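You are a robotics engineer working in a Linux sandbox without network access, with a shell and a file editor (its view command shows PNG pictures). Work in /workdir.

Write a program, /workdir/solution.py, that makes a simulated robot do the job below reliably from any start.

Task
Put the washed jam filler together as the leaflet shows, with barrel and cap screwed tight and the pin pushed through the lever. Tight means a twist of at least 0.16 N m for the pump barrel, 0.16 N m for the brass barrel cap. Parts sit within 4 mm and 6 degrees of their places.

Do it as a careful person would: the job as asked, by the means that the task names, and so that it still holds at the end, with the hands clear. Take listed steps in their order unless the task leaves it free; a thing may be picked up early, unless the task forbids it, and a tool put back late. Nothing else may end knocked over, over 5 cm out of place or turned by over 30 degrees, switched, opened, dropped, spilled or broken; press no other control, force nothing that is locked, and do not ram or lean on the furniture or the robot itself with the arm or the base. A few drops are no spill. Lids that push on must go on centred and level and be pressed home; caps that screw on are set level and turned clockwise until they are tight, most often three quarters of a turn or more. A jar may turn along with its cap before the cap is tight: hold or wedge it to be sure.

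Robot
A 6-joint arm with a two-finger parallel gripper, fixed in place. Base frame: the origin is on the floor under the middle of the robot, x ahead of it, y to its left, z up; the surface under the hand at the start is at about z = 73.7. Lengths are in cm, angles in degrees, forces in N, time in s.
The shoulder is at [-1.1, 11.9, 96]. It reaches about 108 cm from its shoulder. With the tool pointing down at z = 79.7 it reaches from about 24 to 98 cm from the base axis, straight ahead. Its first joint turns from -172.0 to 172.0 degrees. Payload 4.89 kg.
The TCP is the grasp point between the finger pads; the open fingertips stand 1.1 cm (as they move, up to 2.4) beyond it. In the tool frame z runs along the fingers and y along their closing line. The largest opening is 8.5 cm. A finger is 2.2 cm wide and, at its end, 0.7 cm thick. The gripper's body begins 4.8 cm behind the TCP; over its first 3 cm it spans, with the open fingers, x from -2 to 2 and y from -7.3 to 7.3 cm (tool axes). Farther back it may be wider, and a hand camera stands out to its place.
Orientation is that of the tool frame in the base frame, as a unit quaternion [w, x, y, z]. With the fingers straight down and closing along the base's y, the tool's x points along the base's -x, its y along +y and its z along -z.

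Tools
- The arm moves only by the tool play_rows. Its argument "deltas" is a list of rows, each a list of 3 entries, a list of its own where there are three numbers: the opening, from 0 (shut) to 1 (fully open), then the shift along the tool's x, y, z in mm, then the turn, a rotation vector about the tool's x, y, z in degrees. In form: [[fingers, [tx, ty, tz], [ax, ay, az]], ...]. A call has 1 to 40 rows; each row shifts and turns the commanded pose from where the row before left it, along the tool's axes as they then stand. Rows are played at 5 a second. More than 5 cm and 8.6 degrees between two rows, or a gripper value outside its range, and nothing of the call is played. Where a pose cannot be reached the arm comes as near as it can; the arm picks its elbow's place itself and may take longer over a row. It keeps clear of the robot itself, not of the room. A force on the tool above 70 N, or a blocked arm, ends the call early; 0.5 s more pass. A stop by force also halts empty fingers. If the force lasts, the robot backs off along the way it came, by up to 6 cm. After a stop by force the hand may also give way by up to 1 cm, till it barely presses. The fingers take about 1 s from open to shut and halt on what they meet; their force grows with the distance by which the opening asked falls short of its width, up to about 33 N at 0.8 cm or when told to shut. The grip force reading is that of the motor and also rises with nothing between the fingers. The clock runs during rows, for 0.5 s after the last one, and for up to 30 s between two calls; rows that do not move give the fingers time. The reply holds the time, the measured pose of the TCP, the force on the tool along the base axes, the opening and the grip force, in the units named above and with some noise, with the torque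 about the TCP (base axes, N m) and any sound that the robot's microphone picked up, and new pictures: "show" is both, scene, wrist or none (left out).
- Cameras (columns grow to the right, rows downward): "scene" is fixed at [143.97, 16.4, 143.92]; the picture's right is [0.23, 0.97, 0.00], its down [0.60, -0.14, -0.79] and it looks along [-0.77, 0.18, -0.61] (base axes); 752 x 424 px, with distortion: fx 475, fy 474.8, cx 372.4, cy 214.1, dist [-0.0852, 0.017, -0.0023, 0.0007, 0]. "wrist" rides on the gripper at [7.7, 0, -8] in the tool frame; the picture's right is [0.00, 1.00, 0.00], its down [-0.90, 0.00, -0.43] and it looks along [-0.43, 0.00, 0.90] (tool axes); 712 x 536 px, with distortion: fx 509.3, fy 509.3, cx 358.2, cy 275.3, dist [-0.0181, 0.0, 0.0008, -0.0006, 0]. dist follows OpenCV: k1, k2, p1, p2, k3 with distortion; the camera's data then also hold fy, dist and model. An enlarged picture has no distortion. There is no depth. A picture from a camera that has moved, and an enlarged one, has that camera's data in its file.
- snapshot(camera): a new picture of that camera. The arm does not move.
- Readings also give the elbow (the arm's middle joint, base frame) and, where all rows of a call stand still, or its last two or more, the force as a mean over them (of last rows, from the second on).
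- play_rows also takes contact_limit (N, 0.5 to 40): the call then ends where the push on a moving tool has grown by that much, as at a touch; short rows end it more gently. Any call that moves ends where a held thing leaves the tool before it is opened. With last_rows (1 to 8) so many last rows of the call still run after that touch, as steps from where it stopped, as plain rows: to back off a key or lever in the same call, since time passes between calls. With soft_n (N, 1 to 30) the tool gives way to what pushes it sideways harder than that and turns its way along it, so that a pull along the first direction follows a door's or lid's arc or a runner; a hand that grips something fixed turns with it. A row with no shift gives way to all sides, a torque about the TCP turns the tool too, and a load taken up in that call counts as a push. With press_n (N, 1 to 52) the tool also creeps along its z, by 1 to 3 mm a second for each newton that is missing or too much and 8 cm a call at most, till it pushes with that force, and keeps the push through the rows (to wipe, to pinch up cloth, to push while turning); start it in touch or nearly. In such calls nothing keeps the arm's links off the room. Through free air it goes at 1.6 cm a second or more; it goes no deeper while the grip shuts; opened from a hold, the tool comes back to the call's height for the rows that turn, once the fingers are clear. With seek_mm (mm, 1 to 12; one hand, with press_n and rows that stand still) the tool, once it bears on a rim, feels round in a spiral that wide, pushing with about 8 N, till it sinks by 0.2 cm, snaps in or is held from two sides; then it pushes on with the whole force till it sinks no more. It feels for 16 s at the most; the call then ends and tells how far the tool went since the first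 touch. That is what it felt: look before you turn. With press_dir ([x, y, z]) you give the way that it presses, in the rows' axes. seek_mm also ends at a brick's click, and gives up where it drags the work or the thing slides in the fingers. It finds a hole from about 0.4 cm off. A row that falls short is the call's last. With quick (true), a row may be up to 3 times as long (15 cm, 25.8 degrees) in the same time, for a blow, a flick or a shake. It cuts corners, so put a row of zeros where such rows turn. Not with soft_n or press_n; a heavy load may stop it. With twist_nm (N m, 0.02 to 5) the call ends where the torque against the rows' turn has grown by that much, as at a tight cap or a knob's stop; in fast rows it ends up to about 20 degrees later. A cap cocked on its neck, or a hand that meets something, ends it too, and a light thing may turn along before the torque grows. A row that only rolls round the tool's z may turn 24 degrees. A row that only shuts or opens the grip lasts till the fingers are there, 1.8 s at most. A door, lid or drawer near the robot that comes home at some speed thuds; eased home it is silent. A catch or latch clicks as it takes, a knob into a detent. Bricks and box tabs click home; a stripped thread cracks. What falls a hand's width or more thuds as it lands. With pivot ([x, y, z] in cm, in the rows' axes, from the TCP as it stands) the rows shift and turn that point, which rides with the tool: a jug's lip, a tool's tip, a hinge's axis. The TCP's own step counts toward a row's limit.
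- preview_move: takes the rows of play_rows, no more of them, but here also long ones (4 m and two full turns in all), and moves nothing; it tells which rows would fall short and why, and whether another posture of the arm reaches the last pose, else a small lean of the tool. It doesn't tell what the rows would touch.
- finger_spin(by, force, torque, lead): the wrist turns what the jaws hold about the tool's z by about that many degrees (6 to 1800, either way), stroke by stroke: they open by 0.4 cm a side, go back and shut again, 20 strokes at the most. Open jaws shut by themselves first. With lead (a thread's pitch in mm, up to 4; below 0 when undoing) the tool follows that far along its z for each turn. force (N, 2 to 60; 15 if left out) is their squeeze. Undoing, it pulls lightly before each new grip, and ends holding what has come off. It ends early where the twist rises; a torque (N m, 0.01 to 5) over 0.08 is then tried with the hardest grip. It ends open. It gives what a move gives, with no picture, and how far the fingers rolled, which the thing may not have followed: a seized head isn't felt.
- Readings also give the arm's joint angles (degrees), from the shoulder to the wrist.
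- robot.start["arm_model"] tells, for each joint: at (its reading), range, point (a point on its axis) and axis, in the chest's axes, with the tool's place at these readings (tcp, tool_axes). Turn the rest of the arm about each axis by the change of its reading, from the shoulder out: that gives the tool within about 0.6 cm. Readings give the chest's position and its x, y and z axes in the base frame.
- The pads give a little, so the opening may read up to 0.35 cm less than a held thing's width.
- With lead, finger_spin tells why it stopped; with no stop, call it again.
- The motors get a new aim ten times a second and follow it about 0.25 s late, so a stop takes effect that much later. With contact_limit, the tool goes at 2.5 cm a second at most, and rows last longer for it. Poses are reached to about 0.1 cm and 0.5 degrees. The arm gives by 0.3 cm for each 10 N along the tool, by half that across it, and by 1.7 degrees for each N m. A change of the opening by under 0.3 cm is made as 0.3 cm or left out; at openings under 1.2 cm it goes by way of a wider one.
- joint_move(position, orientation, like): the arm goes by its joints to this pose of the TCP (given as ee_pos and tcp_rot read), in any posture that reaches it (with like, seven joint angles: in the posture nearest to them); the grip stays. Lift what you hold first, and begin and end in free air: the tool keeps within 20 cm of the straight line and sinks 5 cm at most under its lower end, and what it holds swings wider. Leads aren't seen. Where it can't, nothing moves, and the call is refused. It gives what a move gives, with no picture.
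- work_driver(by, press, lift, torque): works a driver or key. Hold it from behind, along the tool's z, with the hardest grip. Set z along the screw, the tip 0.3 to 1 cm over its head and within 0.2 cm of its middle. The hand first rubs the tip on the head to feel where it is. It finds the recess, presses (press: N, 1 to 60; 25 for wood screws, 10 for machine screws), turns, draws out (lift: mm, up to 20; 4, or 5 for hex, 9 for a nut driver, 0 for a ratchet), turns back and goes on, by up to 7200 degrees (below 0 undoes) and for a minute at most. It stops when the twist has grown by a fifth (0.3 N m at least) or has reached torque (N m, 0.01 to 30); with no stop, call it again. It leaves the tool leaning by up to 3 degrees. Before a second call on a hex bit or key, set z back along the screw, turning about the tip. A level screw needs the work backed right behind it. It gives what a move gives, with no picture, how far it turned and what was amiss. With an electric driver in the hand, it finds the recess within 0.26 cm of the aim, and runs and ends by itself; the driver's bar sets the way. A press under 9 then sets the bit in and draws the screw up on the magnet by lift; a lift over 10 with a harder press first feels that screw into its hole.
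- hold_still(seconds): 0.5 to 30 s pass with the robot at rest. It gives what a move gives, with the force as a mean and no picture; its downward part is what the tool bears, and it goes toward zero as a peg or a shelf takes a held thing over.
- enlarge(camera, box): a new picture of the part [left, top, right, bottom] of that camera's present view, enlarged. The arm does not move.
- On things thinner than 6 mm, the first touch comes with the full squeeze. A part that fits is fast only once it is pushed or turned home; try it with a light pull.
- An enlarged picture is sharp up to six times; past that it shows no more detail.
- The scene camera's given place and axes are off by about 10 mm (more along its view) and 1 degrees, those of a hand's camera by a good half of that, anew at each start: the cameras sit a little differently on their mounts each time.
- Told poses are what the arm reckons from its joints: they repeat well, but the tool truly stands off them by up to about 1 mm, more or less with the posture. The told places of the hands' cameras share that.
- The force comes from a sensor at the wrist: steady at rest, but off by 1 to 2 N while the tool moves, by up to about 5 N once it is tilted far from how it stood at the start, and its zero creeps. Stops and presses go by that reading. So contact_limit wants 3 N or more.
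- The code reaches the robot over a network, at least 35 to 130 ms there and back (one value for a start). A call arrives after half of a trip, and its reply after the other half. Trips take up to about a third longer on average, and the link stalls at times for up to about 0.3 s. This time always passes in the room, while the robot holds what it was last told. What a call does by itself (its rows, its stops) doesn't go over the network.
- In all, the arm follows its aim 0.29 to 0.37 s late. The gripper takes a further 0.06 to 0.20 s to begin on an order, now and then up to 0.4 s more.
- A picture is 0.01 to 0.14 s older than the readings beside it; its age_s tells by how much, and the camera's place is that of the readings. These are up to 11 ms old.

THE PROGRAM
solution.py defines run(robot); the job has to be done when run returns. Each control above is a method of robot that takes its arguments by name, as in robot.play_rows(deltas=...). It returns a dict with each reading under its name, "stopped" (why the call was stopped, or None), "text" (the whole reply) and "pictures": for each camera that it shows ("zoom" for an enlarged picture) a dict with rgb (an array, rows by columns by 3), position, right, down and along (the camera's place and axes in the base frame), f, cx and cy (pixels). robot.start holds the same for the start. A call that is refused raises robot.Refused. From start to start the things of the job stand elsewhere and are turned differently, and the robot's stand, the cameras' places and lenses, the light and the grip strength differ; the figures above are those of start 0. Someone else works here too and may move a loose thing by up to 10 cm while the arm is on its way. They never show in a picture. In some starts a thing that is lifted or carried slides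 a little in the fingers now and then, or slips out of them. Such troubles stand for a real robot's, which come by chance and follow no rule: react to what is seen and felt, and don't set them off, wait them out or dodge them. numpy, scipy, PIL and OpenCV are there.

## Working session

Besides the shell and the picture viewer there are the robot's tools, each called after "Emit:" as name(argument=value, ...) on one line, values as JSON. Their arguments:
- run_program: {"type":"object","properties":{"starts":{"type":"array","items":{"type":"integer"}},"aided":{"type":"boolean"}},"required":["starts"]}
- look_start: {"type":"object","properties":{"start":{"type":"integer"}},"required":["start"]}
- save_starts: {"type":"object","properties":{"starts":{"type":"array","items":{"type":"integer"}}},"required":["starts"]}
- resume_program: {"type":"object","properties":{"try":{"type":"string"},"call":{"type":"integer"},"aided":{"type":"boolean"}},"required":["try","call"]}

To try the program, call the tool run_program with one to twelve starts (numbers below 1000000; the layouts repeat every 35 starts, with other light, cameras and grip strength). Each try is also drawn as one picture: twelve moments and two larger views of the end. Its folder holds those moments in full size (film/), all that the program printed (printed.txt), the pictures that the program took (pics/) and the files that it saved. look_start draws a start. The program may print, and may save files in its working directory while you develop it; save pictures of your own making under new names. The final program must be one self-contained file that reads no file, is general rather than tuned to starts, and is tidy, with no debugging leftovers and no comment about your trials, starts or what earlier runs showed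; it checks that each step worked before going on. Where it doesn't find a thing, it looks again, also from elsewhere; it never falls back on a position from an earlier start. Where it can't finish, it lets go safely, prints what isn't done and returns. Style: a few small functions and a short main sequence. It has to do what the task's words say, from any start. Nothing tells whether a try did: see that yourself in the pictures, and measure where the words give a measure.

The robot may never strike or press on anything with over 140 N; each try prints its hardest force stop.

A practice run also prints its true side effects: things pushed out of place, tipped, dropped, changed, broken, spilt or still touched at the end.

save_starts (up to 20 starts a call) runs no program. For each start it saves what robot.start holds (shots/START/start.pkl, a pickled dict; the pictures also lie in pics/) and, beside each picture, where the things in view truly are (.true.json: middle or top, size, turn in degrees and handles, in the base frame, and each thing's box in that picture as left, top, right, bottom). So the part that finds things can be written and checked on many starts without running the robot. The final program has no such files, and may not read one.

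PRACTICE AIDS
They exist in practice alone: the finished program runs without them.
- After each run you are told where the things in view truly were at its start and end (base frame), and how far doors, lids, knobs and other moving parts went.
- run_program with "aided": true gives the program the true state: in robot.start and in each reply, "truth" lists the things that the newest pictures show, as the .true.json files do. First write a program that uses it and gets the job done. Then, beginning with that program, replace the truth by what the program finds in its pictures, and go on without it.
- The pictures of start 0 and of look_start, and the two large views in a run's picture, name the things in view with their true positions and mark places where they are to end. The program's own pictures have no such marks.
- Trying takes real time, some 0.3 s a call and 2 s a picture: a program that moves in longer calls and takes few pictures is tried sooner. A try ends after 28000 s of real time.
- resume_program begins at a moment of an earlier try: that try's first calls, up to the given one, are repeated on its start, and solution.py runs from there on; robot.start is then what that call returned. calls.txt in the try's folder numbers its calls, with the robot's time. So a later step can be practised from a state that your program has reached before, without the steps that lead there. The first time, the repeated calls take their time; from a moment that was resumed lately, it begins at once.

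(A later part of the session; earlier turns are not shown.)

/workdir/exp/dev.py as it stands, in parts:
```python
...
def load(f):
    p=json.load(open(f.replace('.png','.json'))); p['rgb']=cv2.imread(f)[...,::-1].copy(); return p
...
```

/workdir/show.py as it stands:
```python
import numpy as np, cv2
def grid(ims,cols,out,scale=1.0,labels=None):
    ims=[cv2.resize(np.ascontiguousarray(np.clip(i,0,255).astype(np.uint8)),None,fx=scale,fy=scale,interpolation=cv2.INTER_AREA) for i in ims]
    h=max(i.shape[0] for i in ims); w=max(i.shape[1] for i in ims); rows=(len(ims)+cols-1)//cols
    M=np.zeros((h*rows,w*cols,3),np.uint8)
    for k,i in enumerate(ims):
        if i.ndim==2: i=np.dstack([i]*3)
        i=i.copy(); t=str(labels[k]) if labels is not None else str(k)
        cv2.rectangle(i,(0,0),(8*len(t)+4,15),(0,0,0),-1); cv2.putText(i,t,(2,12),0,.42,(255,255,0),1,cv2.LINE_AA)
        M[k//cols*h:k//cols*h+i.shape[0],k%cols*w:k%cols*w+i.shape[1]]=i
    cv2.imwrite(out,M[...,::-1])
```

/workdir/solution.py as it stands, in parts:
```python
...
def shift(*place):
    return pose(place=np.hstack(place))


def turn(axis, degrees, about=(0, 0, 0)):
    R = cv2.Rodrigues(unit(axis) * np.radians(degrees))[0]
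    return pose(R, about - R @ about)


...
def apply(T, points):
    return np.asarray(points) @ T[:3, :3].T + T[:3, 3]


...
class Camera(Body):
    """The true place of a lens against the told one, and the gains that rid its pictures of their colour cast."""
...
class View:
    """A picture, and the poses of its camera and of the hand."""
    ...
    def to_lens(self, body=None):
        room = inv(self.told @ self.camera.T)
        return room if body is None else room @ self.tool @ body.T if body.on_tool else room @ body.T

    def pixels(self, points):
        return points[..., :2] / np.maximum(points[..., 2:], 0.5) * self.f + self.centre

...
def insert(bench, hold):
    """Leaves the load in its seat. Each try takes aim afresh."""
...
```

```bash
cd /workdir && for d in runs/048*; do echo $d $(ls $d | tr '\n' ' ') pics=$(ls $d/pics 2>/dev/null | wc -l) first=$(ls -tr --time-style=+%H:%M -l $d/pics 2>/dev/null | sed -n 2p | awk '{print $6}') last=$(ls -t --time-style=+%H:%M -l $d/pics 2>/dev/null | sed -n 2p | awk '{print $6,$7}'); done; ls -la --time-style=+%H:%M runs/048_start1050 runs/048_start1040; dmesg 2>/dev/null | tail -5; ls -d runs/*start28* runs/*start63* 2>/dev/null; for d in runs/*_start28; do ls $d/pics | wc -l; done
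```

```text
runs/048_start1035 pics printed.txt solution.py pics=34 first=00:00 last=00:00 000_scene.json
runs/048_start1036 pics printed.txt solution.py pics=34 first=00:00 last=00:00 000_scene.json
runs/048_start1037 pics printed.txt solution.py pics=34 first=00:00 last=00:00 000_scene.json
runs/048_start1038 calls.txt film film.png pics printed.txt solution.py pics=294 first=00:00 last=00:00 000_scene.json
runs/048_start1039 pics printed.txt solution.py pics=34 first=00:00 last=00:00 000_scene.json
runs/048_start1040 pics printed.txt solution.py pics=34 first=00:00 last=00:00 000_scene.json
runs/048_start1050 pics printed.txt solution.py pics=34 first=00:00 last=00:00 000_scene.json
runs/048_start1051 pics printed.txt solution.py pics=34 first=00:00 last=00:00 000_scene.json
runs/048_start1052 calls.txt film film.png pics printed.txt solution.py pics=270 first=00:00 last=00:00 000_scene.json
runs/048_start1053 pics printed.txt solution.py pics=28 first=00:00 last=00:00 000_scene.json
runs/048_start1054 pics printed.txt solution.py pics=34 first=00:00 last=00:00 000_scene.json
runs/048_start1055 pics printed.txt solution.py pics=34 first=00:00 last=00:00 000_scene.json
runs/048_start1040:
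total 116
drwxr-xr-x   4 agent agent  4096 17:31 .
drwxr-xr-x 150 agent agent  4096 17:31 ..
drwxr-xr-x   2 agent agent  4096 17:33 .link
drwxr-xr-x   2 agent agent  4096 17:33 pics
-rw-r--r--   1 agent agent     0 17:31 printed.txt
-rw-r--r--   1 agent agent 98459 17:31 solution.py

runs/048_start1050:
total 116
drwxr-xr-x   4 agent agent  4096 17:31 .
drwxr-xr-x 150 agent agent  4096 17:31 ..
drwxr-xr-x   2 agent agent  4096 17:33 .link
drwxr-xr-x   2 agent agent  4096 17:33 pics
-rw-r--r--   1 agent agent     0 17:31 printed.txt
-rw-r--r--   1 agent agent 98459 17:31 solution.py
0ls: cannot access 'runs/*_start28/pics': No such file or directory
```

Emit:
run_program(starts=[1085,1086,1088,1089,1090,1070,1071,1072,1074,1075,1076,1077], aided=false)

```text
start 1085: the program ran to its end; ended at 1109 s after 452 calls; force stops 0; side effects: none; picture: runs/049_start1085/film.png
truly, at the start (base frame, cm): jam filler base middle [72.3, 34.6, 83.4], turned 127.0 degrees; black drip pan middle [43.0, 67.5, 75.2], turned -149.0 degrees; filling nozzle middle [94.5, 27.6, 76.0], turned 121.0 degrees; red valve middle [55.0, 60.6, 75.9], turned -129.0 degrees; pump spring middle [38.0, 60.8, 76.1], turned -99.0 degrees; white piston middle [51.9, 34.8, 77.1], turned 46.0 degrees; pump lever middle [90.4, 14.5, 76.9], turned 125.0 degrees; pivot pin middle [89.3, -3.2, 75.0], turned -43.0 degrees; jam hopper middle [61.2, 8.8, 80.3], turned -87.0 degrees; orange hopper lid middle [75.3, -0.4, 75.9], turned 137.0 degrees; pump barrel middle [57.0, 44.9, 76.7], turned 106.0 degrees; brass barrel cap middle [67.9, 52.5, 75.1], turned -33.0 degrees; green hopper stand middle [73.5, 14.0, 75.0], turned 130.0 degrees
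truly, at the end (base frame, cm): jam filler base middle [72.3, 34.6, 83.4], turned 127.0 degrees; black drip pan middle [78.9, 42.0, 76.4], turned 127.0 degrees; filling nozzle middle [77.6, 41.0, 78.7], turned 125.0 degrees; white piston middle [70.9, 36.0, 87.9], turned 39.0 degrees; pump lever middle [71.0, 35.8, 91.3], turned 127.0 degrees; pivot pin middle [76.1, 30.6, 91.3], turned 128.0 degrees; jam hopper middle [63.2, 30.2, 86.3], turned -73.0 degrees; orange hopper lid middle [63.2, 30.2, 93.2], turned 168.0 degrees; pump barrel middle [70.8, 36.0, 83.8], turned -94.0 degrees; brass barrel cap middle [70.8, 36.0, 87.1], turned -51.0 degrees; green hopper stand middle [73.5, 14.0, 75.0], turned 130.0 degrees; green drying rack middle [94.8, 18.6, 75.6], turned 125.0 degrees
The jam filler is put together.

start 1086: the program ran to its end; ended at 1200 s after 534 calls; force stops 0; side effects: none; picture: runs/049_start1086/film.png
truly, at the start (base frame, cm): jam filler base middle [47.1, -67.9, 82.2], turned -136.0 degrees; black drip pan middle [37.2, -86.3, 73.9], turned 148.0 degrees; filling nozzle middle [70.4, -30.3, 74.2], turned 90.0 degrees; red valve middle [32.6, -57.2, 74.6], turned -142.0 degrees; pump spring middle [29.3, -79.2, 74.8], turned 90.0 degrees; white piston middle [28.2, -91.9, 75.8], turned 4.0 degrees; pump lever middle [61.6, -41.8, 75.2], turned -61.0 degrees; pivot pin middle [71.9, -39.2, 73.8], turned 59.0 degrees; jam hopper middle [69.7, -64.9, 79.5], turned -132.0 degrees; orange hopper lid middle [78.4, -48.7, 74.7], turned -133.0 degrees; pump barrel middle [25.0, -70.6, 75.5], turned -117.0 degrees; brass barrel cap middle [13.5, -90.6, 73.9], turned 126.0 degrees
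truly, at the end (base frame, cm): jam filler base middle [47.1, -67.9, 82.2], turned -136.0 degrees; black drip pan middle [38.9, -62.3, 75.1], turned -136.0 degrees; filling nozzle middle [40.2, -63.5, 77.4], turned -137.0 degrees; white piston middle [46.0, -69.6, 86.6], turned 13.0 degrees; pump lever middle [46.0, -69.4, 90.1], turned -137.0 degrees; pivot pin middle [50.7, -63.7, 90.1], turned -136.0 degrees; jam hopper middle [52.6, -76.4, 85.0], turned -139.0 degrees; orange hopper lid middle [52.6, -76.4, 92.0], turned -153.0 degrees; pump barrel middle [45.9, -69.6, 82.5], turned 89.0 degrees; brass barrel cap middle [45.9, -69.6, 85.8], turned 141.0 degrees
The jam filler is put together.

start 1088: the program ran to its end; ended at 1223 s after 501 calls; force stops 0; side effects: none; picture: runs/049_start1088/film.png
truly, at the start (base frame, cm): jam filler base middle [17.1, 73.0, 84.1], turned -173.0 degrees; black drip pan middle [-6.0, 84.7, 75.8], turned 142.0 degrees; filling nozzle middle [33.8, 92.2, 76.1], turned -70.0 degrees; red valve middle [3.7, 77.7, 76.5], turned 137.0 degrees; pump spring middle [4.0, 62.5, 76.7], turned 154.0 degrees; white piston middle [-2.8, 75.2, 77.8], turned 86.0 degrees; pump lever middle [49.5, 77.6, 76.3], turned -157.0 degrees; pivot pin middle [56.8, 87.6, 75.7], turned 16.0 degrees; jam hopper middle [43.0, 54.4, 79.2], turned 49.0 degrees; orange hopper lid middle [54.6, 61.8, 76.6], turned 109.0 degrees; pump barrel middle [-4.2, 65.7, 77.4], turned -111.0 degrees; brass barrel cap middle [-17.0, 75.6, 75.8], turned -29.0 degrees
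truly, at the end (base frame, cm): jam filler base middle [17.1, 73.0, 84.1], turned -173.0 degrees; black drip pan middle [14.1, 82.3, 77.0], turned -173.0 degrees; filling nozzle middle [14.1, 80.7, 79.3], turned -174.0 degrees; white piston middle [15.1, 72.3, 88.6], turned 71.0 degrees; pump lever middle [15.4, 72.4, 92.0], turned -173.0 degrees; pivot pin middle [22.5, 74.1, 92.0], turned -172.0 degrees; jam hopper middle [16.2, 62.9, 87.0], turned 161.0 degrees; orange hopper lid middle [16.2, 62.8, 93.9], turned 131.0 degrees; pump barrel middle [15.2, 72.4, 84.5], turned -2.0 degrees; brass barrel cap middle [15.2, 72.4, 87.8], turned -56.0 degrees; green hopper stand middle [36.0, 64.0, 75.6], turned -169.0 degrees; green drying rack middle [41.3, 80.4, 76.3], turned -176.0 degrees
The jam filler is put together.

start 1089: the program ran to its end; ended at 1291 s after 508 calls; force stops 0; side effects: none; picture: runs/049_start1089/film.png
truly, at the start (base frame, cm): jam filler base middle [25.7, 61.5, 84.0], turned 177.0 degrees; black drip pan middle [-6.7, 59.8, 75.7], turned 60.0 degrees; filling nozzle middle [65.6, 70.0, 76.0], turned -17.0 degrees; red valve middle [37.9, 57.9, 76.4], turned 110.0 degrees; pump spring middle [21.0, 35.6, 76.6], turned 53.0 degrees; white piston middle [11.6, 58.9, 77.7], turned -5.0 degrees; pump lever middle [52.0, 70.5, 76.4], turned 106.0 degrees; pivot pin middle [40.0, 68.5, 75.6], turned 43.0 degrees; jam hopper middle [45.2, 37.8, 80.8], turned 86.0 degrees; orange hopper lid middle [62.5, 46.3, 76.5], turned -135.0 degrees; pump barrel middle [9.3, 73.2, 77.3], turned -110.0 degrees; brass barrel cap middle [-11.8, 68.6, 75.7], turned 86.0 degrees; jam filler leaflet middle [-8.2, 35.9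, 88.1], turned 172.0 degrees
truly, at the end (base frame, cm): jam filler base middle [25.7, 61.5, 84.0], turned 177.0 degrees; black drip pan middle [24.2, 71.3, 76.9], turned -3.0 degrees; filling nozzle middle [24.1, 69.6, 79.3], turned -3.0 degrees; white piston middle [23.7, 61.3, 88.5], turned -21.0 degrees; pump lever middle [24.0, 61.2, 91.9], turned 177.0 degrees; pivot pin middle [31.3, 61.8, 91.9], turned 176.0 degrees; jam hopper middle [23.3, 51.8, 86.8], turned 112.0 degrees; orange hopper lid middle [23.3, 51.8, 93.8], turned -104.0 degrees; pump barrel middle [23.7, 61.3, 84.4], turned 66.0 degrees; brass barrel cap middle [23.7, 61.3, 87.7], turned 111.0 degrees; green hopper stand middle [42.7, 49.3, 75.5], turned 177.0 degrees; green drying rack middle [52.9, 68.2, 76.2], turned 170.0 degrees
Setback: the nozzle is no longer where it was.
Setback: a move ended early (stopped in row 20: the held thing left the tool; the commanded pose is now the measured one).
The jam filler is put together.

start 1090: the program ran to its end; ended at 1367 s after 545 calls; force stops 0; side effects: none; picture: runs/049_start1090/film.png
truly, at the start (base frame, cm): jam filler base middle [36.3, 58.8, 83.4], turned 177.0 degrees; black drip pan middle [-2.5, 55.3, 75.2], turned -97.0 degrees; filling nozzle middle [56.7, 60.5, 76.0], turned -5.0 degrees; red valve middle [8.4, 64.7, 75.9], turned -94.0 degrees; pump spring middle [6.5, 51.2, 76.1], turned -130.0 degrees; white piston middle [18.7, 46.5, 77.1], turned 149.0 degrees; pump lever middle [78.9, 59.6, 75.6], turned -46.0 degrees; pivot pin middle [68.5, 74.1, 75.1], turned -96.0 degrees; jam hopper middle [52.8, 41.7, 80.8], turned 169.0 degrees; orange hopper lid middle [74.1, 42.1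, 75.9], turned 4.0 degrees; pump barrel middle [15.1, 60.0, 76.7], turned 87.0 degrees; brass barrel cap middle [13.0, 74.4, 75.1], turned -72.0 degrees; green hopper stand middle [52.8, 41.7, 75.0], turned 169.0 degrees
truly, at the end (base frame, cm): jam filler base middle [36.3, 58.8, 83.4], turned 177.0 degrees; black drip pan middle [34.8, 68.6, 76.4], turned -2.0 degrees; filling nozzle middle [34.7, 67.0, 78.7], turned 177.0 degrees; white piston middle [34.3, 58.5, 87.9], turned 144.0 degrees; pump lever middle [34.5, 58.5, 91.4], turned 177.0 degrees; pivot pin middle [41.8, 59.1, 91.4], turned 176.0 degrees; jam hopper middle [33.8, 49.0, 86.3], turned -180.0 degrees; orange hopper lid middle [33.7, 49.1, 93.3], turned 26.0 degrees; pump barrel middle [34.3, 58.5, 83.8], turned 175.0 degrees; brass barrel cap middle [34.3, 58.5, 87.1], turned -89.0 degrees; jam filler leaflet middle [4.7, 34.1, 87.6], turned 173.0 degrees
Setback: the drip pan is no longer where it was.
The jam filler is put together.

start 1070: the program ran to its end; ended at 1218 s after 503 calls; force stops 0; side effects: none; picture: runs/049_start1070/film.png
truly, at the start (base frame, cm): jam filler base middle [76.3, 33.3, 83.1], turned 142.0 degrees; black drip pan middle [39.3, 47.6, 74.8], turned -83.0 degrees; filling nozzle middle [106.0, 11.0, 75.6], turned -62.0 degrees; red valve middle [43.1, 55.4, 75.5], turned -153.0 degrees; pump spring middle [65.3, 59.0, 75.7], turned -68.0 degrees; white piston middle [69.0, 48.8, 76.8], turned 9.0 degrees; pump lever middle [95.1, 13.5, 76.5], turned 123.0 degrees; pivot pin middle [96.3, 22.1, 76.0], turned 150.0 degrees; jam hopper middle [67.4, 6.0, 80.4], turned 170.0 degrees; orange hopper lid middle [87.8,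 -5.9, 75.6], turned -1.0 degrees; pump barrel middle [55.9, 43.5, 76.4], turned -57.0 degrees; brass barrel cap middle [60.2, 54.2, 74.8], turned 48.0 degrees; jam filler leaflet middle [33.2, 28.3, 87.2], turned 137.0 degrees; green hopper stand middle [67.4, 6.0, 74.6], turned 170.0 degrees
truly, at the end (base frame, cm): jam filler base middle [76.3, 33.3, 83.1], turned 142.0 degrees; black drip pan middle [80.7, 42.2, 76.0], turned -38.0 degrees; filling nozzle middle [79.7, 40.9, 78.3], turned 138.0 degrees; white piston middle [74.4, 34.3, 87.6], turned -9.0 degrees; pump lever middle [74.6, 34.1, 91.0], turned 142.0 degrees; pivot pin middle [80.9, 30.3, 91.0], turned 141.0 degrees; jam hopper middle [68.6, 26.8, 85.9], turned -170.0 degrees; orange hopper lid middle [68.5, 26.8, 92.9], turned 22.0 degrees; pump barrel middle [74.5, 34.3, 83.5], turned 121.0 degrees; brass barrel cap middle [74.5, 34.3, 86.7], turned 13.0 degrees
The jam filler is put together.

start 1071: the program ran to its end; ended at 1247 s after 515 calls; force stops 0; side effects: none; picture: runs/049_start1071/film.png
truly, at the start (base frame, cm): jam filler base middle [60.3, 31.3, 83.0], turned 133.0 degrees; black drip pan middle [33.0, 45.3, 74.7], turned 168.0 degrees; filling nozzle middle [75.6, 31.2, 74.9], turned 169.0 degrees; red valve middle [44.5, 51.6, 75.4], turned 130.0 degrees; pump spring middle [76.0, 42.5, 75.6], turned 139.0 degrees; white piston middle [58.5, 53.0, 76.6], turned -55.0 degrees; pump lever middle [87.3, 15.2, 76.4], turned 135.0 degrees; pivot pin middle [99.3, 7.6, 74.6], turned -164.0 degrees; jam hopper middle [53.6, 2.0, 79.8], turned -40.0 degrees; orange hopper lid middle [91.1, -2.9, 75.5], turned -31.0 degrees; pump barrel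 middle [47.4, 39.2, 76.3], turned -57.0 degrees; brass barrel cap middle [52.0, 60.0, 74.7], turned -57.0 degrees; green hopper stand middle [72.5, 10.7, 74.5], turned 137.0 degrees
truly, at the end (base frame, cm): jam filler base middle [60.3, 31.3, 83.0], turned 133.0 degrees; black drip pan middle [66.0, 39.5, 75.9], turned 133.0 degrees; filling nozzle middle [64.8, 38.3, 78.2], turned 136.0 degrees; white piston middle [58.7, 32.5, 87.4], turned -71.0 degrees; pump lever middle [58.9, 32.4, 90.9], turned 133.0 degrees; pivot pin middle [64.5, 27.6, 90.9], turned 132.0 degrees; jam hopper middle [51.8, 25.9, 85.8], turned -6.0 degrees; orange hopper lid middle [51.8, 26.0, 92.8], turned -6.0 degrees; pump barrel middle [58.7, 32.5, 83.4], turned 147.0 degrees; brass barrel cap middle [58.7, 32.5, 86.6], turned -75.0 degrees; green hopper stand middle [72.5, 10.7, 74.5], turned 137.0 degrees
Setback: the cap did not come up.
The jam filler is put together.

start 1072: the program ran to its end; ended at 1430 s after 582 calls; force stops 0; side effects: none; picture: runs/049_start1072/film.png
truly, at the start (base frame, cm): jam filler base middle [74.0, 34.1, 84.0], turned 129.0 degrees; black drip pan middle [52.3, 68.2, 75.8], turned -109.0 degrees; filling nozzle middle [101.4, 10.1, 76.0], turned -137.0 degrees; red valve middle [48.1, 59.6, 76.5], turned -123.0 degrees; pump spring middle [76.0, 58.8, 76.7], turned -75.0 degrees; white piston middle [60.7, 16.8, 77.7], turned 13.0 degrees; pump lever middle [87.7, 25.6, 76.2], turned -155.0 degrees; pivot pin middle [78.8, -3.9, 75.7], turned -151.0 degrees; jam hopper middle [72.3, 11.7, 81.4], turned 136.0 degrees; orange hopper lid middle [85.7, 2.8, 76.5], turned 48.0 degrees; pump barrel middle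 [58.6, 42.1, 77.3], turned -123.0 degrees; brass barrel cap middle [62.8, 55.0, 75.7], turned 119.0 degrees; jam filler leaflet middle [33.5, 39.3, 88.2], turned 133.0 degrees
truly, at the end (base frame, cm): jam filler base middle [74.0, 34.1, 84.0], turned 129.0 degrees; black drip pan middle [80.3, 41.7, 77.0], turned -51.0 degrees; filling nozzle middle [79.0, 40.6, 79.3], turned 125.0 degrees; white piston middle [72.5, 35.4, 88.5], turned -3.0 degrees; pump lever middle [72.6, 35.2, 92.0], turned 129.0 degrees; pivot pin middle [77.8, 30.2, 92.0], turned 129.0 degrees; jam hopper middle [65.0, 29.5, 86.9], turned 149.0 degrees; orange hopper lid middle [65.0, 29.4, 93.9], turned 72.0 degrees; pump barrel middle [72.5, 35.5, 84.4], turned -22.0 degrees; brass barrel cap middle [72.5, 35.5, 87.7], turned 108.0 degrees; green hopper stand middle [72.3, 11.7, 75.6], turned 136.0 degrees; green drying rack middle [96.0, 18.3, 76.2], turned 135.0 degrees
Setback: the piston is no longer where it was.
Setback: a move ended early (stopped in row 8: the held thing left the tool; the commanded pose is now the measured one).
Setback: the piston did not come up.
The jam filler is put together.

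start 1074: the program ran to its end; ended at 1192 s after 479 calls; force stops 0; side effects: none; picture: runs/049_start1074/film.png
truly, at the start (base frame, cm): jam filler base middle [57.7, 41.9, 82.9], turned 128.0 degrees; black drip pan middle [35.9, 48.5, 74.6], turned -164.0 degrees; filling nozzle middle [78.7, 35.2, 75.5], turned 32.0 degrees; red valve middle [33.5, 64.5, 75.3], turned -31.0 degrees; pump spring middle [45.1, 53.1, 75.5], turned -173.0 degrees; white piston middle [55.5, 62.5, 76.6], turned -175.0 degrees; pump lever middle [88.4, 23.4, 75.1], turned 82.0 degrees; pivot pin middle [89.3, 7.8, 74.5], turned -3.0 degrees; jam hopper middle [52.8, 12.6, 80.2], turned 130.0 degrees; orange hopper lid middle [76.7, 2.7, 75.4], turned -27.0 degrees; pump barrel middle [39.5, 59.8, 76.2], turned -141.0 degrees; brass barrel cap middle [36.8, 71.7, 74.6], turned 88.0 degrees; green hopper stand middle [52.8, 12.6, 74.4], turned 130.0 degrees; jam filler leaflet middle [16.3, 42.5, 87.0], turned 131.0 degrees; green drying rack middle [80.7, 27.2, 75.1], turned 119.0 degrees
truly, at the end (base frame, cm): jam filler base middle [57.7, 41.9, 82.9], turned 128.0 degrees; black drip pan middle [64.2, 49.5, 75.8], turned 128.0 degrees; filling nozzle middle [62.8, 48.4, 78.2], turned 127.0 degrees; white piston middle [56.3, 43.3, 87.4], turned 169.0 degrees; pump lever middle [56.3, 43.1, 90.8], turned 128.0 degrees; pivot pin middle [61.5, 37.9, 90.8], turned 128.0 degrees; jam hopper middle [48.7, 37.4, 85.8], turned 156.0 degrees; orange hopper lid middle [48.6, 37.4, 92.7], turned 14.0 degrees; pump barrel middle [56.2, 43.3, 83.3], turned -95.0 degrees; brass barrel cap middle [56.2, 43.3, 86.6], turned 45.0 degrees; green drying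 rack middle [80.7, 27.2, 75.1], turned 119.0 degrees; green hopper stand middle [52.8, 12.6, 74.4], turned 130.0 degrees
The jam filler is put together.

start 1075: the program ran to its end; ended at 1268 s after 499 calls; force stops 0; side effects: none; picture: runs/049_start1075/film.png
truly, at the start (base frame, cm): jam filler base middle [21.5, 72.1, 84.1], turned -176.0 degrees; black drip pan middle [-12.4, 74.5, 75.9], turned -178.0 degrees; filling nozzle middle [10.5, 57.6, 76.1], turned -5.0 degrees; red valve middle [8.6, 78.4, 76.6], turned -37.0 degrees; pump spring middle [-10.3, 51.5, 76.8], turned 103.0 degrees; white piston middle [-5.1, 77.6, 77.8], turned -117.0 degrees; pump lever middle [65.3, 74.6, 76.3], turned 18.0 degrees; pivot pin middle [56.9, 81.4, 76.4], turned 157.0 degrees; jam hopper middle [34.5, 45.4, 81.0], turned -64.0 degrees; orange hopper lid middle [58.7, 52.8, 76.6], turned -126.0 degrees; pump barrel middle [-0.5, 59.2, 77.4], turned -137.0 degrees; brass barrel cap middle [-13.4, 61.1, 75.8], turned -102.0 degrees; jam filler leaflet middle [-8.3, 35.6, 88.2], turned -178.0 degrees
truly, at the end (base frame, cm): jam filler base middle [21.5, 72.1, 84.1], turned -176.0 degrees; black drip pan middle [18.9, 81.7, 77.1], turned -177.0 degrees; filling nozzle middle [19.1, 80.0, 79.4], turned -177.0 degrees; white piston middle [19.5, 71.6, 88.6], turned -129.0 degrees; pump lever middle [19.8, 71.6, 92.0], turned -176.0 degrees; pivot pin middle [27.0, 73.0, 92.0], turned -178.0 degrees; jam hopper middle [20.1, 62.1, 87.0], turned -36.0 degrees; orange hopper lid middle [20.1, 62.0, 93.9], turned -100.0 degrees; pump barrel middle [19.5, 71.7, 84.5], turned -167.0 degrees; brass barrel cap middle [19.5, 71.7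, 87.8], turned -130.0 degrees
The jam filler is put together.

start 1076: the program ran to its end; ended at 1133 s after 461 calls; force stops 0; side effects: none; picture: runs/049_start1076/film.png
truly, at the start (base frame, cm): jam filler base middle [9.8, 66.0, 82.9], turned -177.0 degrees; black drip pan middle [-6.7, 76.1, 74.6], turned -133.0 degrees; filling nozzle middle [53.6, 74.6, 74.9], turned 121.0 degrees; red valve middle [22.3, 84.2, 75.3], turned 170.0 degrees; pump spring middle [13.9, 43.0, 75.5], turned -72.0 degrees; white piston middle [-20.6, 51.8, 76.5], turned 73.0 degrees; pump lever middle [39.3, 69.2, 76.3], turned -174.0 degrees; pivot pin middle [38.4, 84.2, 74.6], turned -162.0 degrees; jam hopper middle [35.6, 47.1, 79.7], turned -127.0 degrees; orange hopper lid middle [54.0, 59.1, 75.4], turned -8.0 degrees; pump barrel middle [-19.1, 65.0, 76.2], turned 179.0 degrees; brass barrel cap middle [-10.7, 54.3, 74.6], turned -126.0 degrees; green hopper stand middle [30.9, 57.2, 74.4], turned -174.0 degrees; jam filler leaflet middle [-17.0, 35.7, 87.0], turned -175.0 degrees; green drying rack middle [38.0, 75.1, 75.0], turned -174.0 degrees
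truly, at the end (base frame, cm): jam filler base middle [9.8, 66.0, 82.9], turned -177.0 degrees; black drip pan middle [7.3, 75.6, 75.8], turned -177.0 degrees; filling nozzle middle [7.4, 73.9, 78.1], turned -177.0 degrees; white piston middle [7.8, 65.5, 87.3], turned 42.0 degrees; pump lever middle [8.0, 65.7, 90.8], turned -179.0 degrees; pivot pin middle [15.2, 66.8, 90.8], turned -177.0 degrees; jam hopper middle [8.2, 56.0, 85.7], turned -90.0 degrees; orange hopper lid middle [8.2, 56.1, 92.7], turned 20.0 degrees; pump barrel middle [7.8, 65.5, 83.3], turned -64.0 degrees; brass barrel cap middle [7.8, 65.5, 86.5], turned -150.0 degrees; green hopper stand middle [30.9, 57.2, 74.4], turned -174.0 degrees; green drying rack middle [38.0, 75.1, 75.0], turned -174.0 degrees
The jam filler is put together.

start 1077: the program ran to its end; ended at 1536 s after 615 calls; force stops 0; side effects: none; picture: runs/049_start1077/film.png
truly, at the start (base frame, cm): jam filler base middle [30.6, 81.1, 83.5], turned 179.0 degrees; black drip pan middle [-4.5, 66.1, 75.3], turned 135.0 degrees; filling nozzle middle [49.7, 79.4, 76.1], turned -115.0 degrees; red valve middle [16.0, 64.2, 76.0], turned -114.0 degrees; pump spring middle [27.9, 58.4, 76.2], turned 109.0 degrees; white piston middle [7.2, 76.7, 77.2], turned 33.0 degrees; pump lever middle [56.0, 63.1, 75.3], turned -91.0 degrees; pivot pin middle [70.4, 80.7, 75.1], turned -153.0 degrees; jam hopper middle [46.3, 64.7, 80.9], turned 173.0 degrees; orange hopper lid middle [67.7, 67.7, 76.0], turned -83.0 degrees; pump barrel middle [6.0, 67.7, 76.8], turned -48.0 degrees; brass barrel cap middle [-9.4, 76.7, 75.2], turned 82.0 degrees; jam filler leaflet middle [0.6, 49.4, 87.6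], turned 178.0 degrees
truly, at the end (base frame, cm): jam filler base middle [30.6, 81.1, 83.5], turned 179.0 degrees; black drip pan middle [28.9, 90.8, 76.5], turned -1.0 degrees; filling nozzle middle [28.7, 89.1, 78.8], turned 178.0 degrees; white piston middle [28.6, 80.8, 88.0], turned 19.0 degrees; pump lever middle [28.8, 80.7, 91.4], turned 179.0 degrees; pivot pin middle [36.1, 81.5, 91.4], turned 177.0 degrees; jam hopper middle [28.4, 71.2, 86.4], turned -177.0 degrees; orange hopper lid middle [28.4, 71.1, 93.3], turned -64.0 degrees; pump barrel middle [28.6, 80.8, 83.9], turned -2.0 degrees; brass barrel cap middle [28.6, 80.8, 87.2], turned 41.0 degrees; jam filler leaflet middle [0.6, 49.4, 87.6], turned 178.0 degrees
Setback: a move ended early (stopped in row 35: the held thing left the tool; the commanded pose is now the measured one).
Setback: the fingers missed the valve.
Setback: a move ended early (stopped in row 10: the held thing left the tool; the commanded pose is now the measured one).
Setback: a move ended early (stopped in row 15: the held thing left the tool; the commanded pose is now the measured one).
The jam filler is put together.
```

View /workdir/runs/049_start1077/film.png

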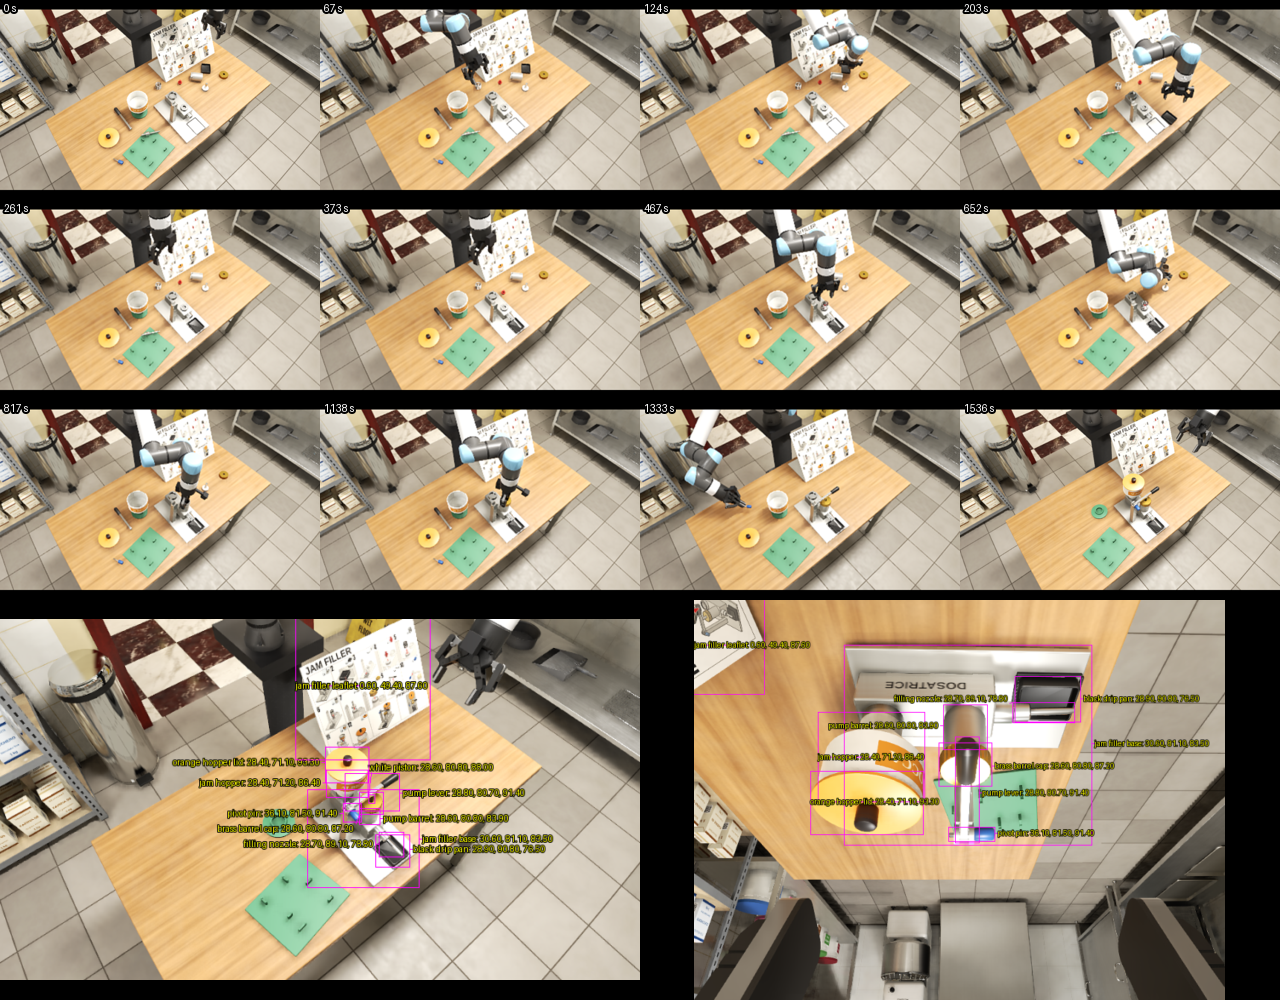

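```bash
cd /workdir && cat >> exp/final049.py <<'E'
import glob,json,sys
sys.path.insert(0,'/workdir')
from show import grid
ims=[];ends=[]
for s,t in R.items():
    v=np.array(t.split(),float); T=shift(v[:3])@turn(Z,v[3])@shift(2,.35,-9.15); best=[]
    for f in sorted(glob.glob(f'runs/049_start{s}/pics/*_zoom.png'))[18:90]:
        p=json.load(open(f[:-3]+'json')); p['rgb']=cv2.imread(f)[...,::-1].copy(); w=View(p,Camera(),np.eye(4),8.5)
        c=apply(w.to_lens(),apply(T,[0,0,8.5])); u=w.pixels(c)
        if not(33<c[2]<52 and np.linalg.norm(u-w.centre)<70): continue
        r=w.f*5/c[2]; k=125/r; im=cv2.warpAffine(w.rgb,np.array([[k,0,125-k*u[0]],[0,k,125-k*u[1]]]),(250,250),flags=cv2.INTER_CUBIC)
        a=im[80:170,80:170].astype(int)
        if np.sum((a[...,0]>1.8*a[...,1])&(a[...,0]>80))>100: best.append(im)
    ims.append(best[-1]); ends.append(cv2.imread(sorted(glob.glob(f'runs/049_start{s}/pics/*_zoom.png'))[-1])[...,::-1].copy())
grid(ims,6,'v/a.png',1,[str(s) for s in R]); grid(ends,4,'v/b.png',.55,[str(s) for s in R])
E
python3 exp/final049.py >/dev/null; ls runs/049_start1077/film | tail -4; cmp solution.py runs/049_start1077/solution.py && echo same; for s in 1071 1072; do grep -n -i -B1 -A2 "hold_still" runs/049_start$s/calls.txt | grep -i -v "enlarge" | cut -c1-170 | head -24; echo; done
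```

```text
08_817s.png
09_1138s.png
10_1333s.png
11_1536s.png
same
257-257 611.5 s play_rows
258:258 613.0 s hold_still
259-259 614.5 s play_rows
260-260 616.9 s play_rows
--
303-303 709.2 s play_rows
304:304 710.8 s hold_still
305-305 712.5 s play_rows
306-306 714.9 s play_rows
--
396-396 962.1 s play_rows
397:397 963.6 s hold_still
398-398 965.1 s play_rows
399-399 967.5 s play_rows

272-272 666.8 s play_rows
273:273 668.4 s hold_still
274-274 670.1 s play_rows
275-275 672.4 s play_rows
--
315-315 760.6 s play_rows
316:316 762.2 s hold_still
317-317 763.9 s play_rows
318-318 766.0 s play_rows
--
347-347 846.7 s play_rows
348:348 848.3 s hold_still
349-349 850.0 s play_rows
350-350 853.2 s play_rows
--
465-465 1152.8 s play_rows
466:466 1154.4 s hold_still
467-467 1155.9 s play_rows
468-468 1158.2 s play_rows
```

View /workdir/v/a.png

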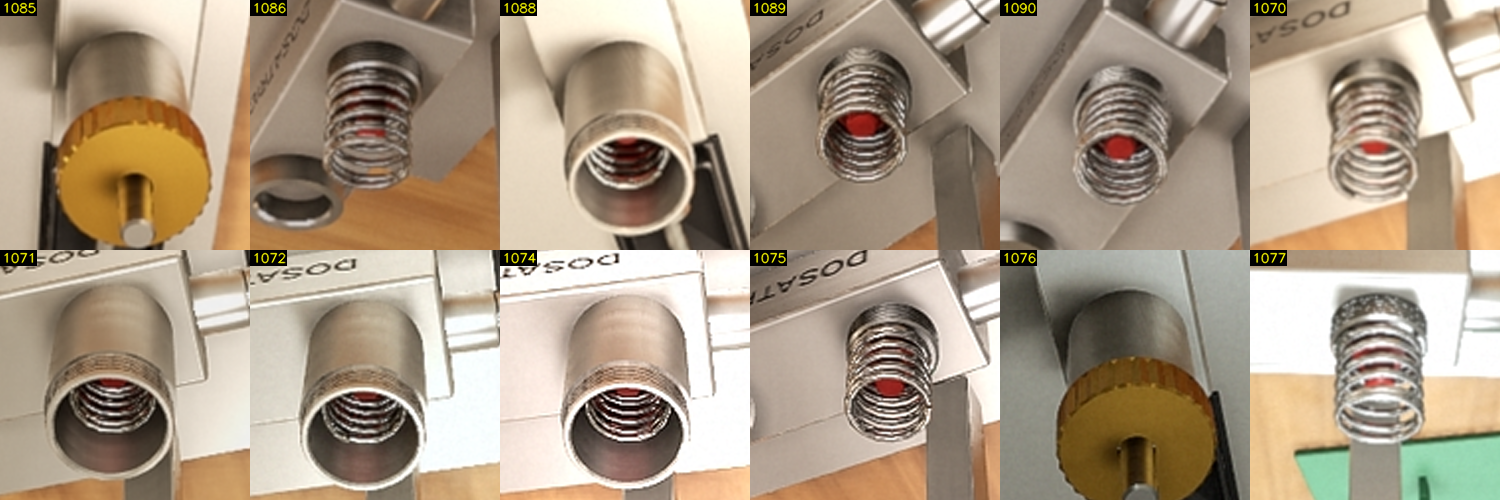

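View /workdir/v/b.png

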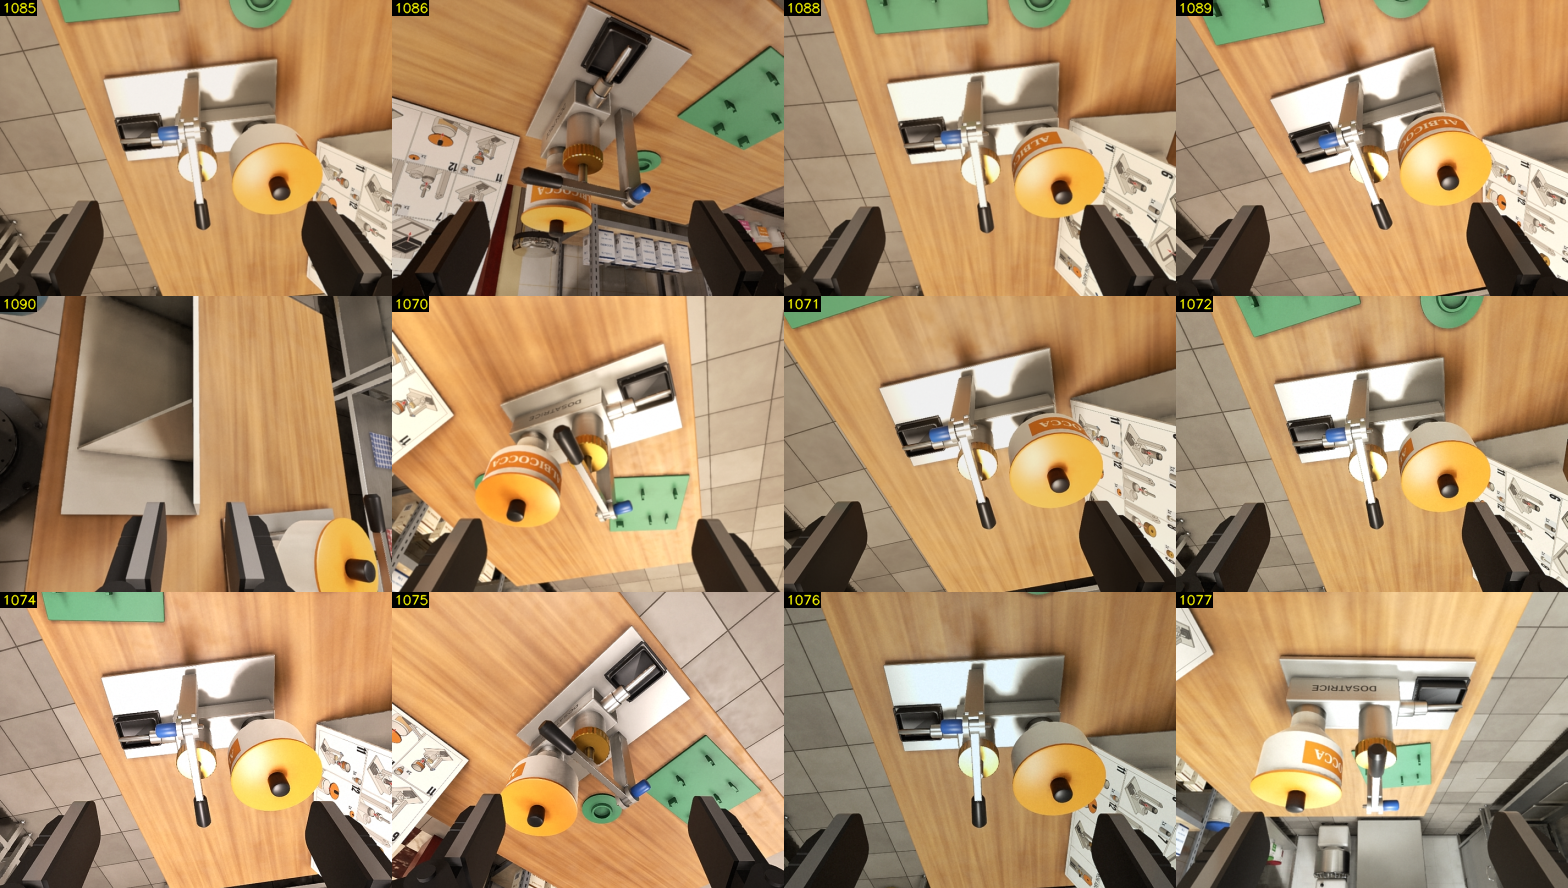

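```bash
cd /workdir && sed -i 's/\[18:90\]/[18:66]/' exp/final049.py && cat >> exp/final049.py <<'E'
K=list(R); rs=lambda a:cv2.resize(a,(400,303))
pics=lambda s:sorted(glob.glob(f'runs/049_start{s}/pics/*_zoom.png'))
rd=lambda f:rs(cv2.imread(f)[...,::-1].copy())
o=[rs(ims[K.index(1085)]),rs(ims[K.index(1076)])]+[rd(f) for f in pics(1090)[-8:-6]]; L=['1085','1076','1090','1090']
for s,c in ((1071,304),(1072,316)):
    n=sum('enlarge' in l and int(l.split()[0])<c for l in open(f'runs/049_start{s}/calls.txt'))
    o+=[rd(f) for f in pics(s)[n-1:n+3]]; L+=[f'{s} before']+[f'{s} after']*3
grid(o,4,'v/a.png',1,L)
E
python3 exp/final049.py >/dev/null; sed -n 299,310p runs/049_start1071/calls.txt; sed -n 311,322p runs/049_start1072/calls.txt; grep -c hold_still runs/049*/calls.txt | tr '\n' ' '
```

```text
299 701.6 s enlarge
300 704.6 s play_rows
301 704.7 s enlarge
302 706.9 s play_rows
303 709.2 s play_rows
304 710.8 s hold_still
305 712.5 s play_rows
306 714.9 s play_rows
307 717.2 s play_rows
308 717.3 s enlarge
309 721.1 s play_rows
310 721.2 s enlarge
311 753.5 s enlarge
312 755.5 s play_rows
313 757.8 s play_rows
314 757.9 s enlarge
315 760.6 s play_rows
316 762.2 s hold_still
317 763.9 s play_rows
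318 766.0 s play_rows
319 768.3 s play_rows
320 768.4 s enlarge
321 772.2 s play_rows
322 772.3 s enlarge
runs/049_start1070/calls.txt:2 runs/049_start1071/calls.txt:3 runs/049_start1072/calls.txt:4 runs/049_start1074/calls.txt:2 runs/049_start1075/calls.txt:2 runs/049_start1076/calls.txt:2 runs/049_start1077/calls.txt:5 runs/049_start1085/calls.txt:2 runs/049_start1086/calls.txt:2 runs/049_start1088/calls.txt:2 runs/049_start1089/calls.txt:3 runs/049_start1090/calls.txt:2 Traceback (most recent call last):
  File "/workdir/exp/final049.py", line 36, in <module>
    ims.append(best[-1]); ends.append(cv2.imread(sorted(glob.glob(f'runs/049_start{s}/pics/*_zoom.png'))[-1])[...,::-1].copy())
               ~~~~^^^^
IndexError: list index out of range
```

View /workdir/v/a.png

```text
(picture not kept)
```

```bash
cd /workdir && sed -i 's/\[18:66\]/[18:66 if s in (1085,1076) else 90]/; s/(1072,316)/(1072,348)/' exp/final049.py && python3 exp/final049.py >/dev/null; sed -n 343,353p runs/049_start1072/calls.txt
```

```text
343 839.6 s enlarge
344 842.9 s play_rows
345 843.0 s enlarge
346 844.8 s play_rows
347 846.7 s play_rows
348 848.3 s hold_still
349 850.0 s play_rows
350 853.2 s play_rows
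351 855.5 s play_rows
352 855.6 s enlarge
353 860.6 s play_rows
```

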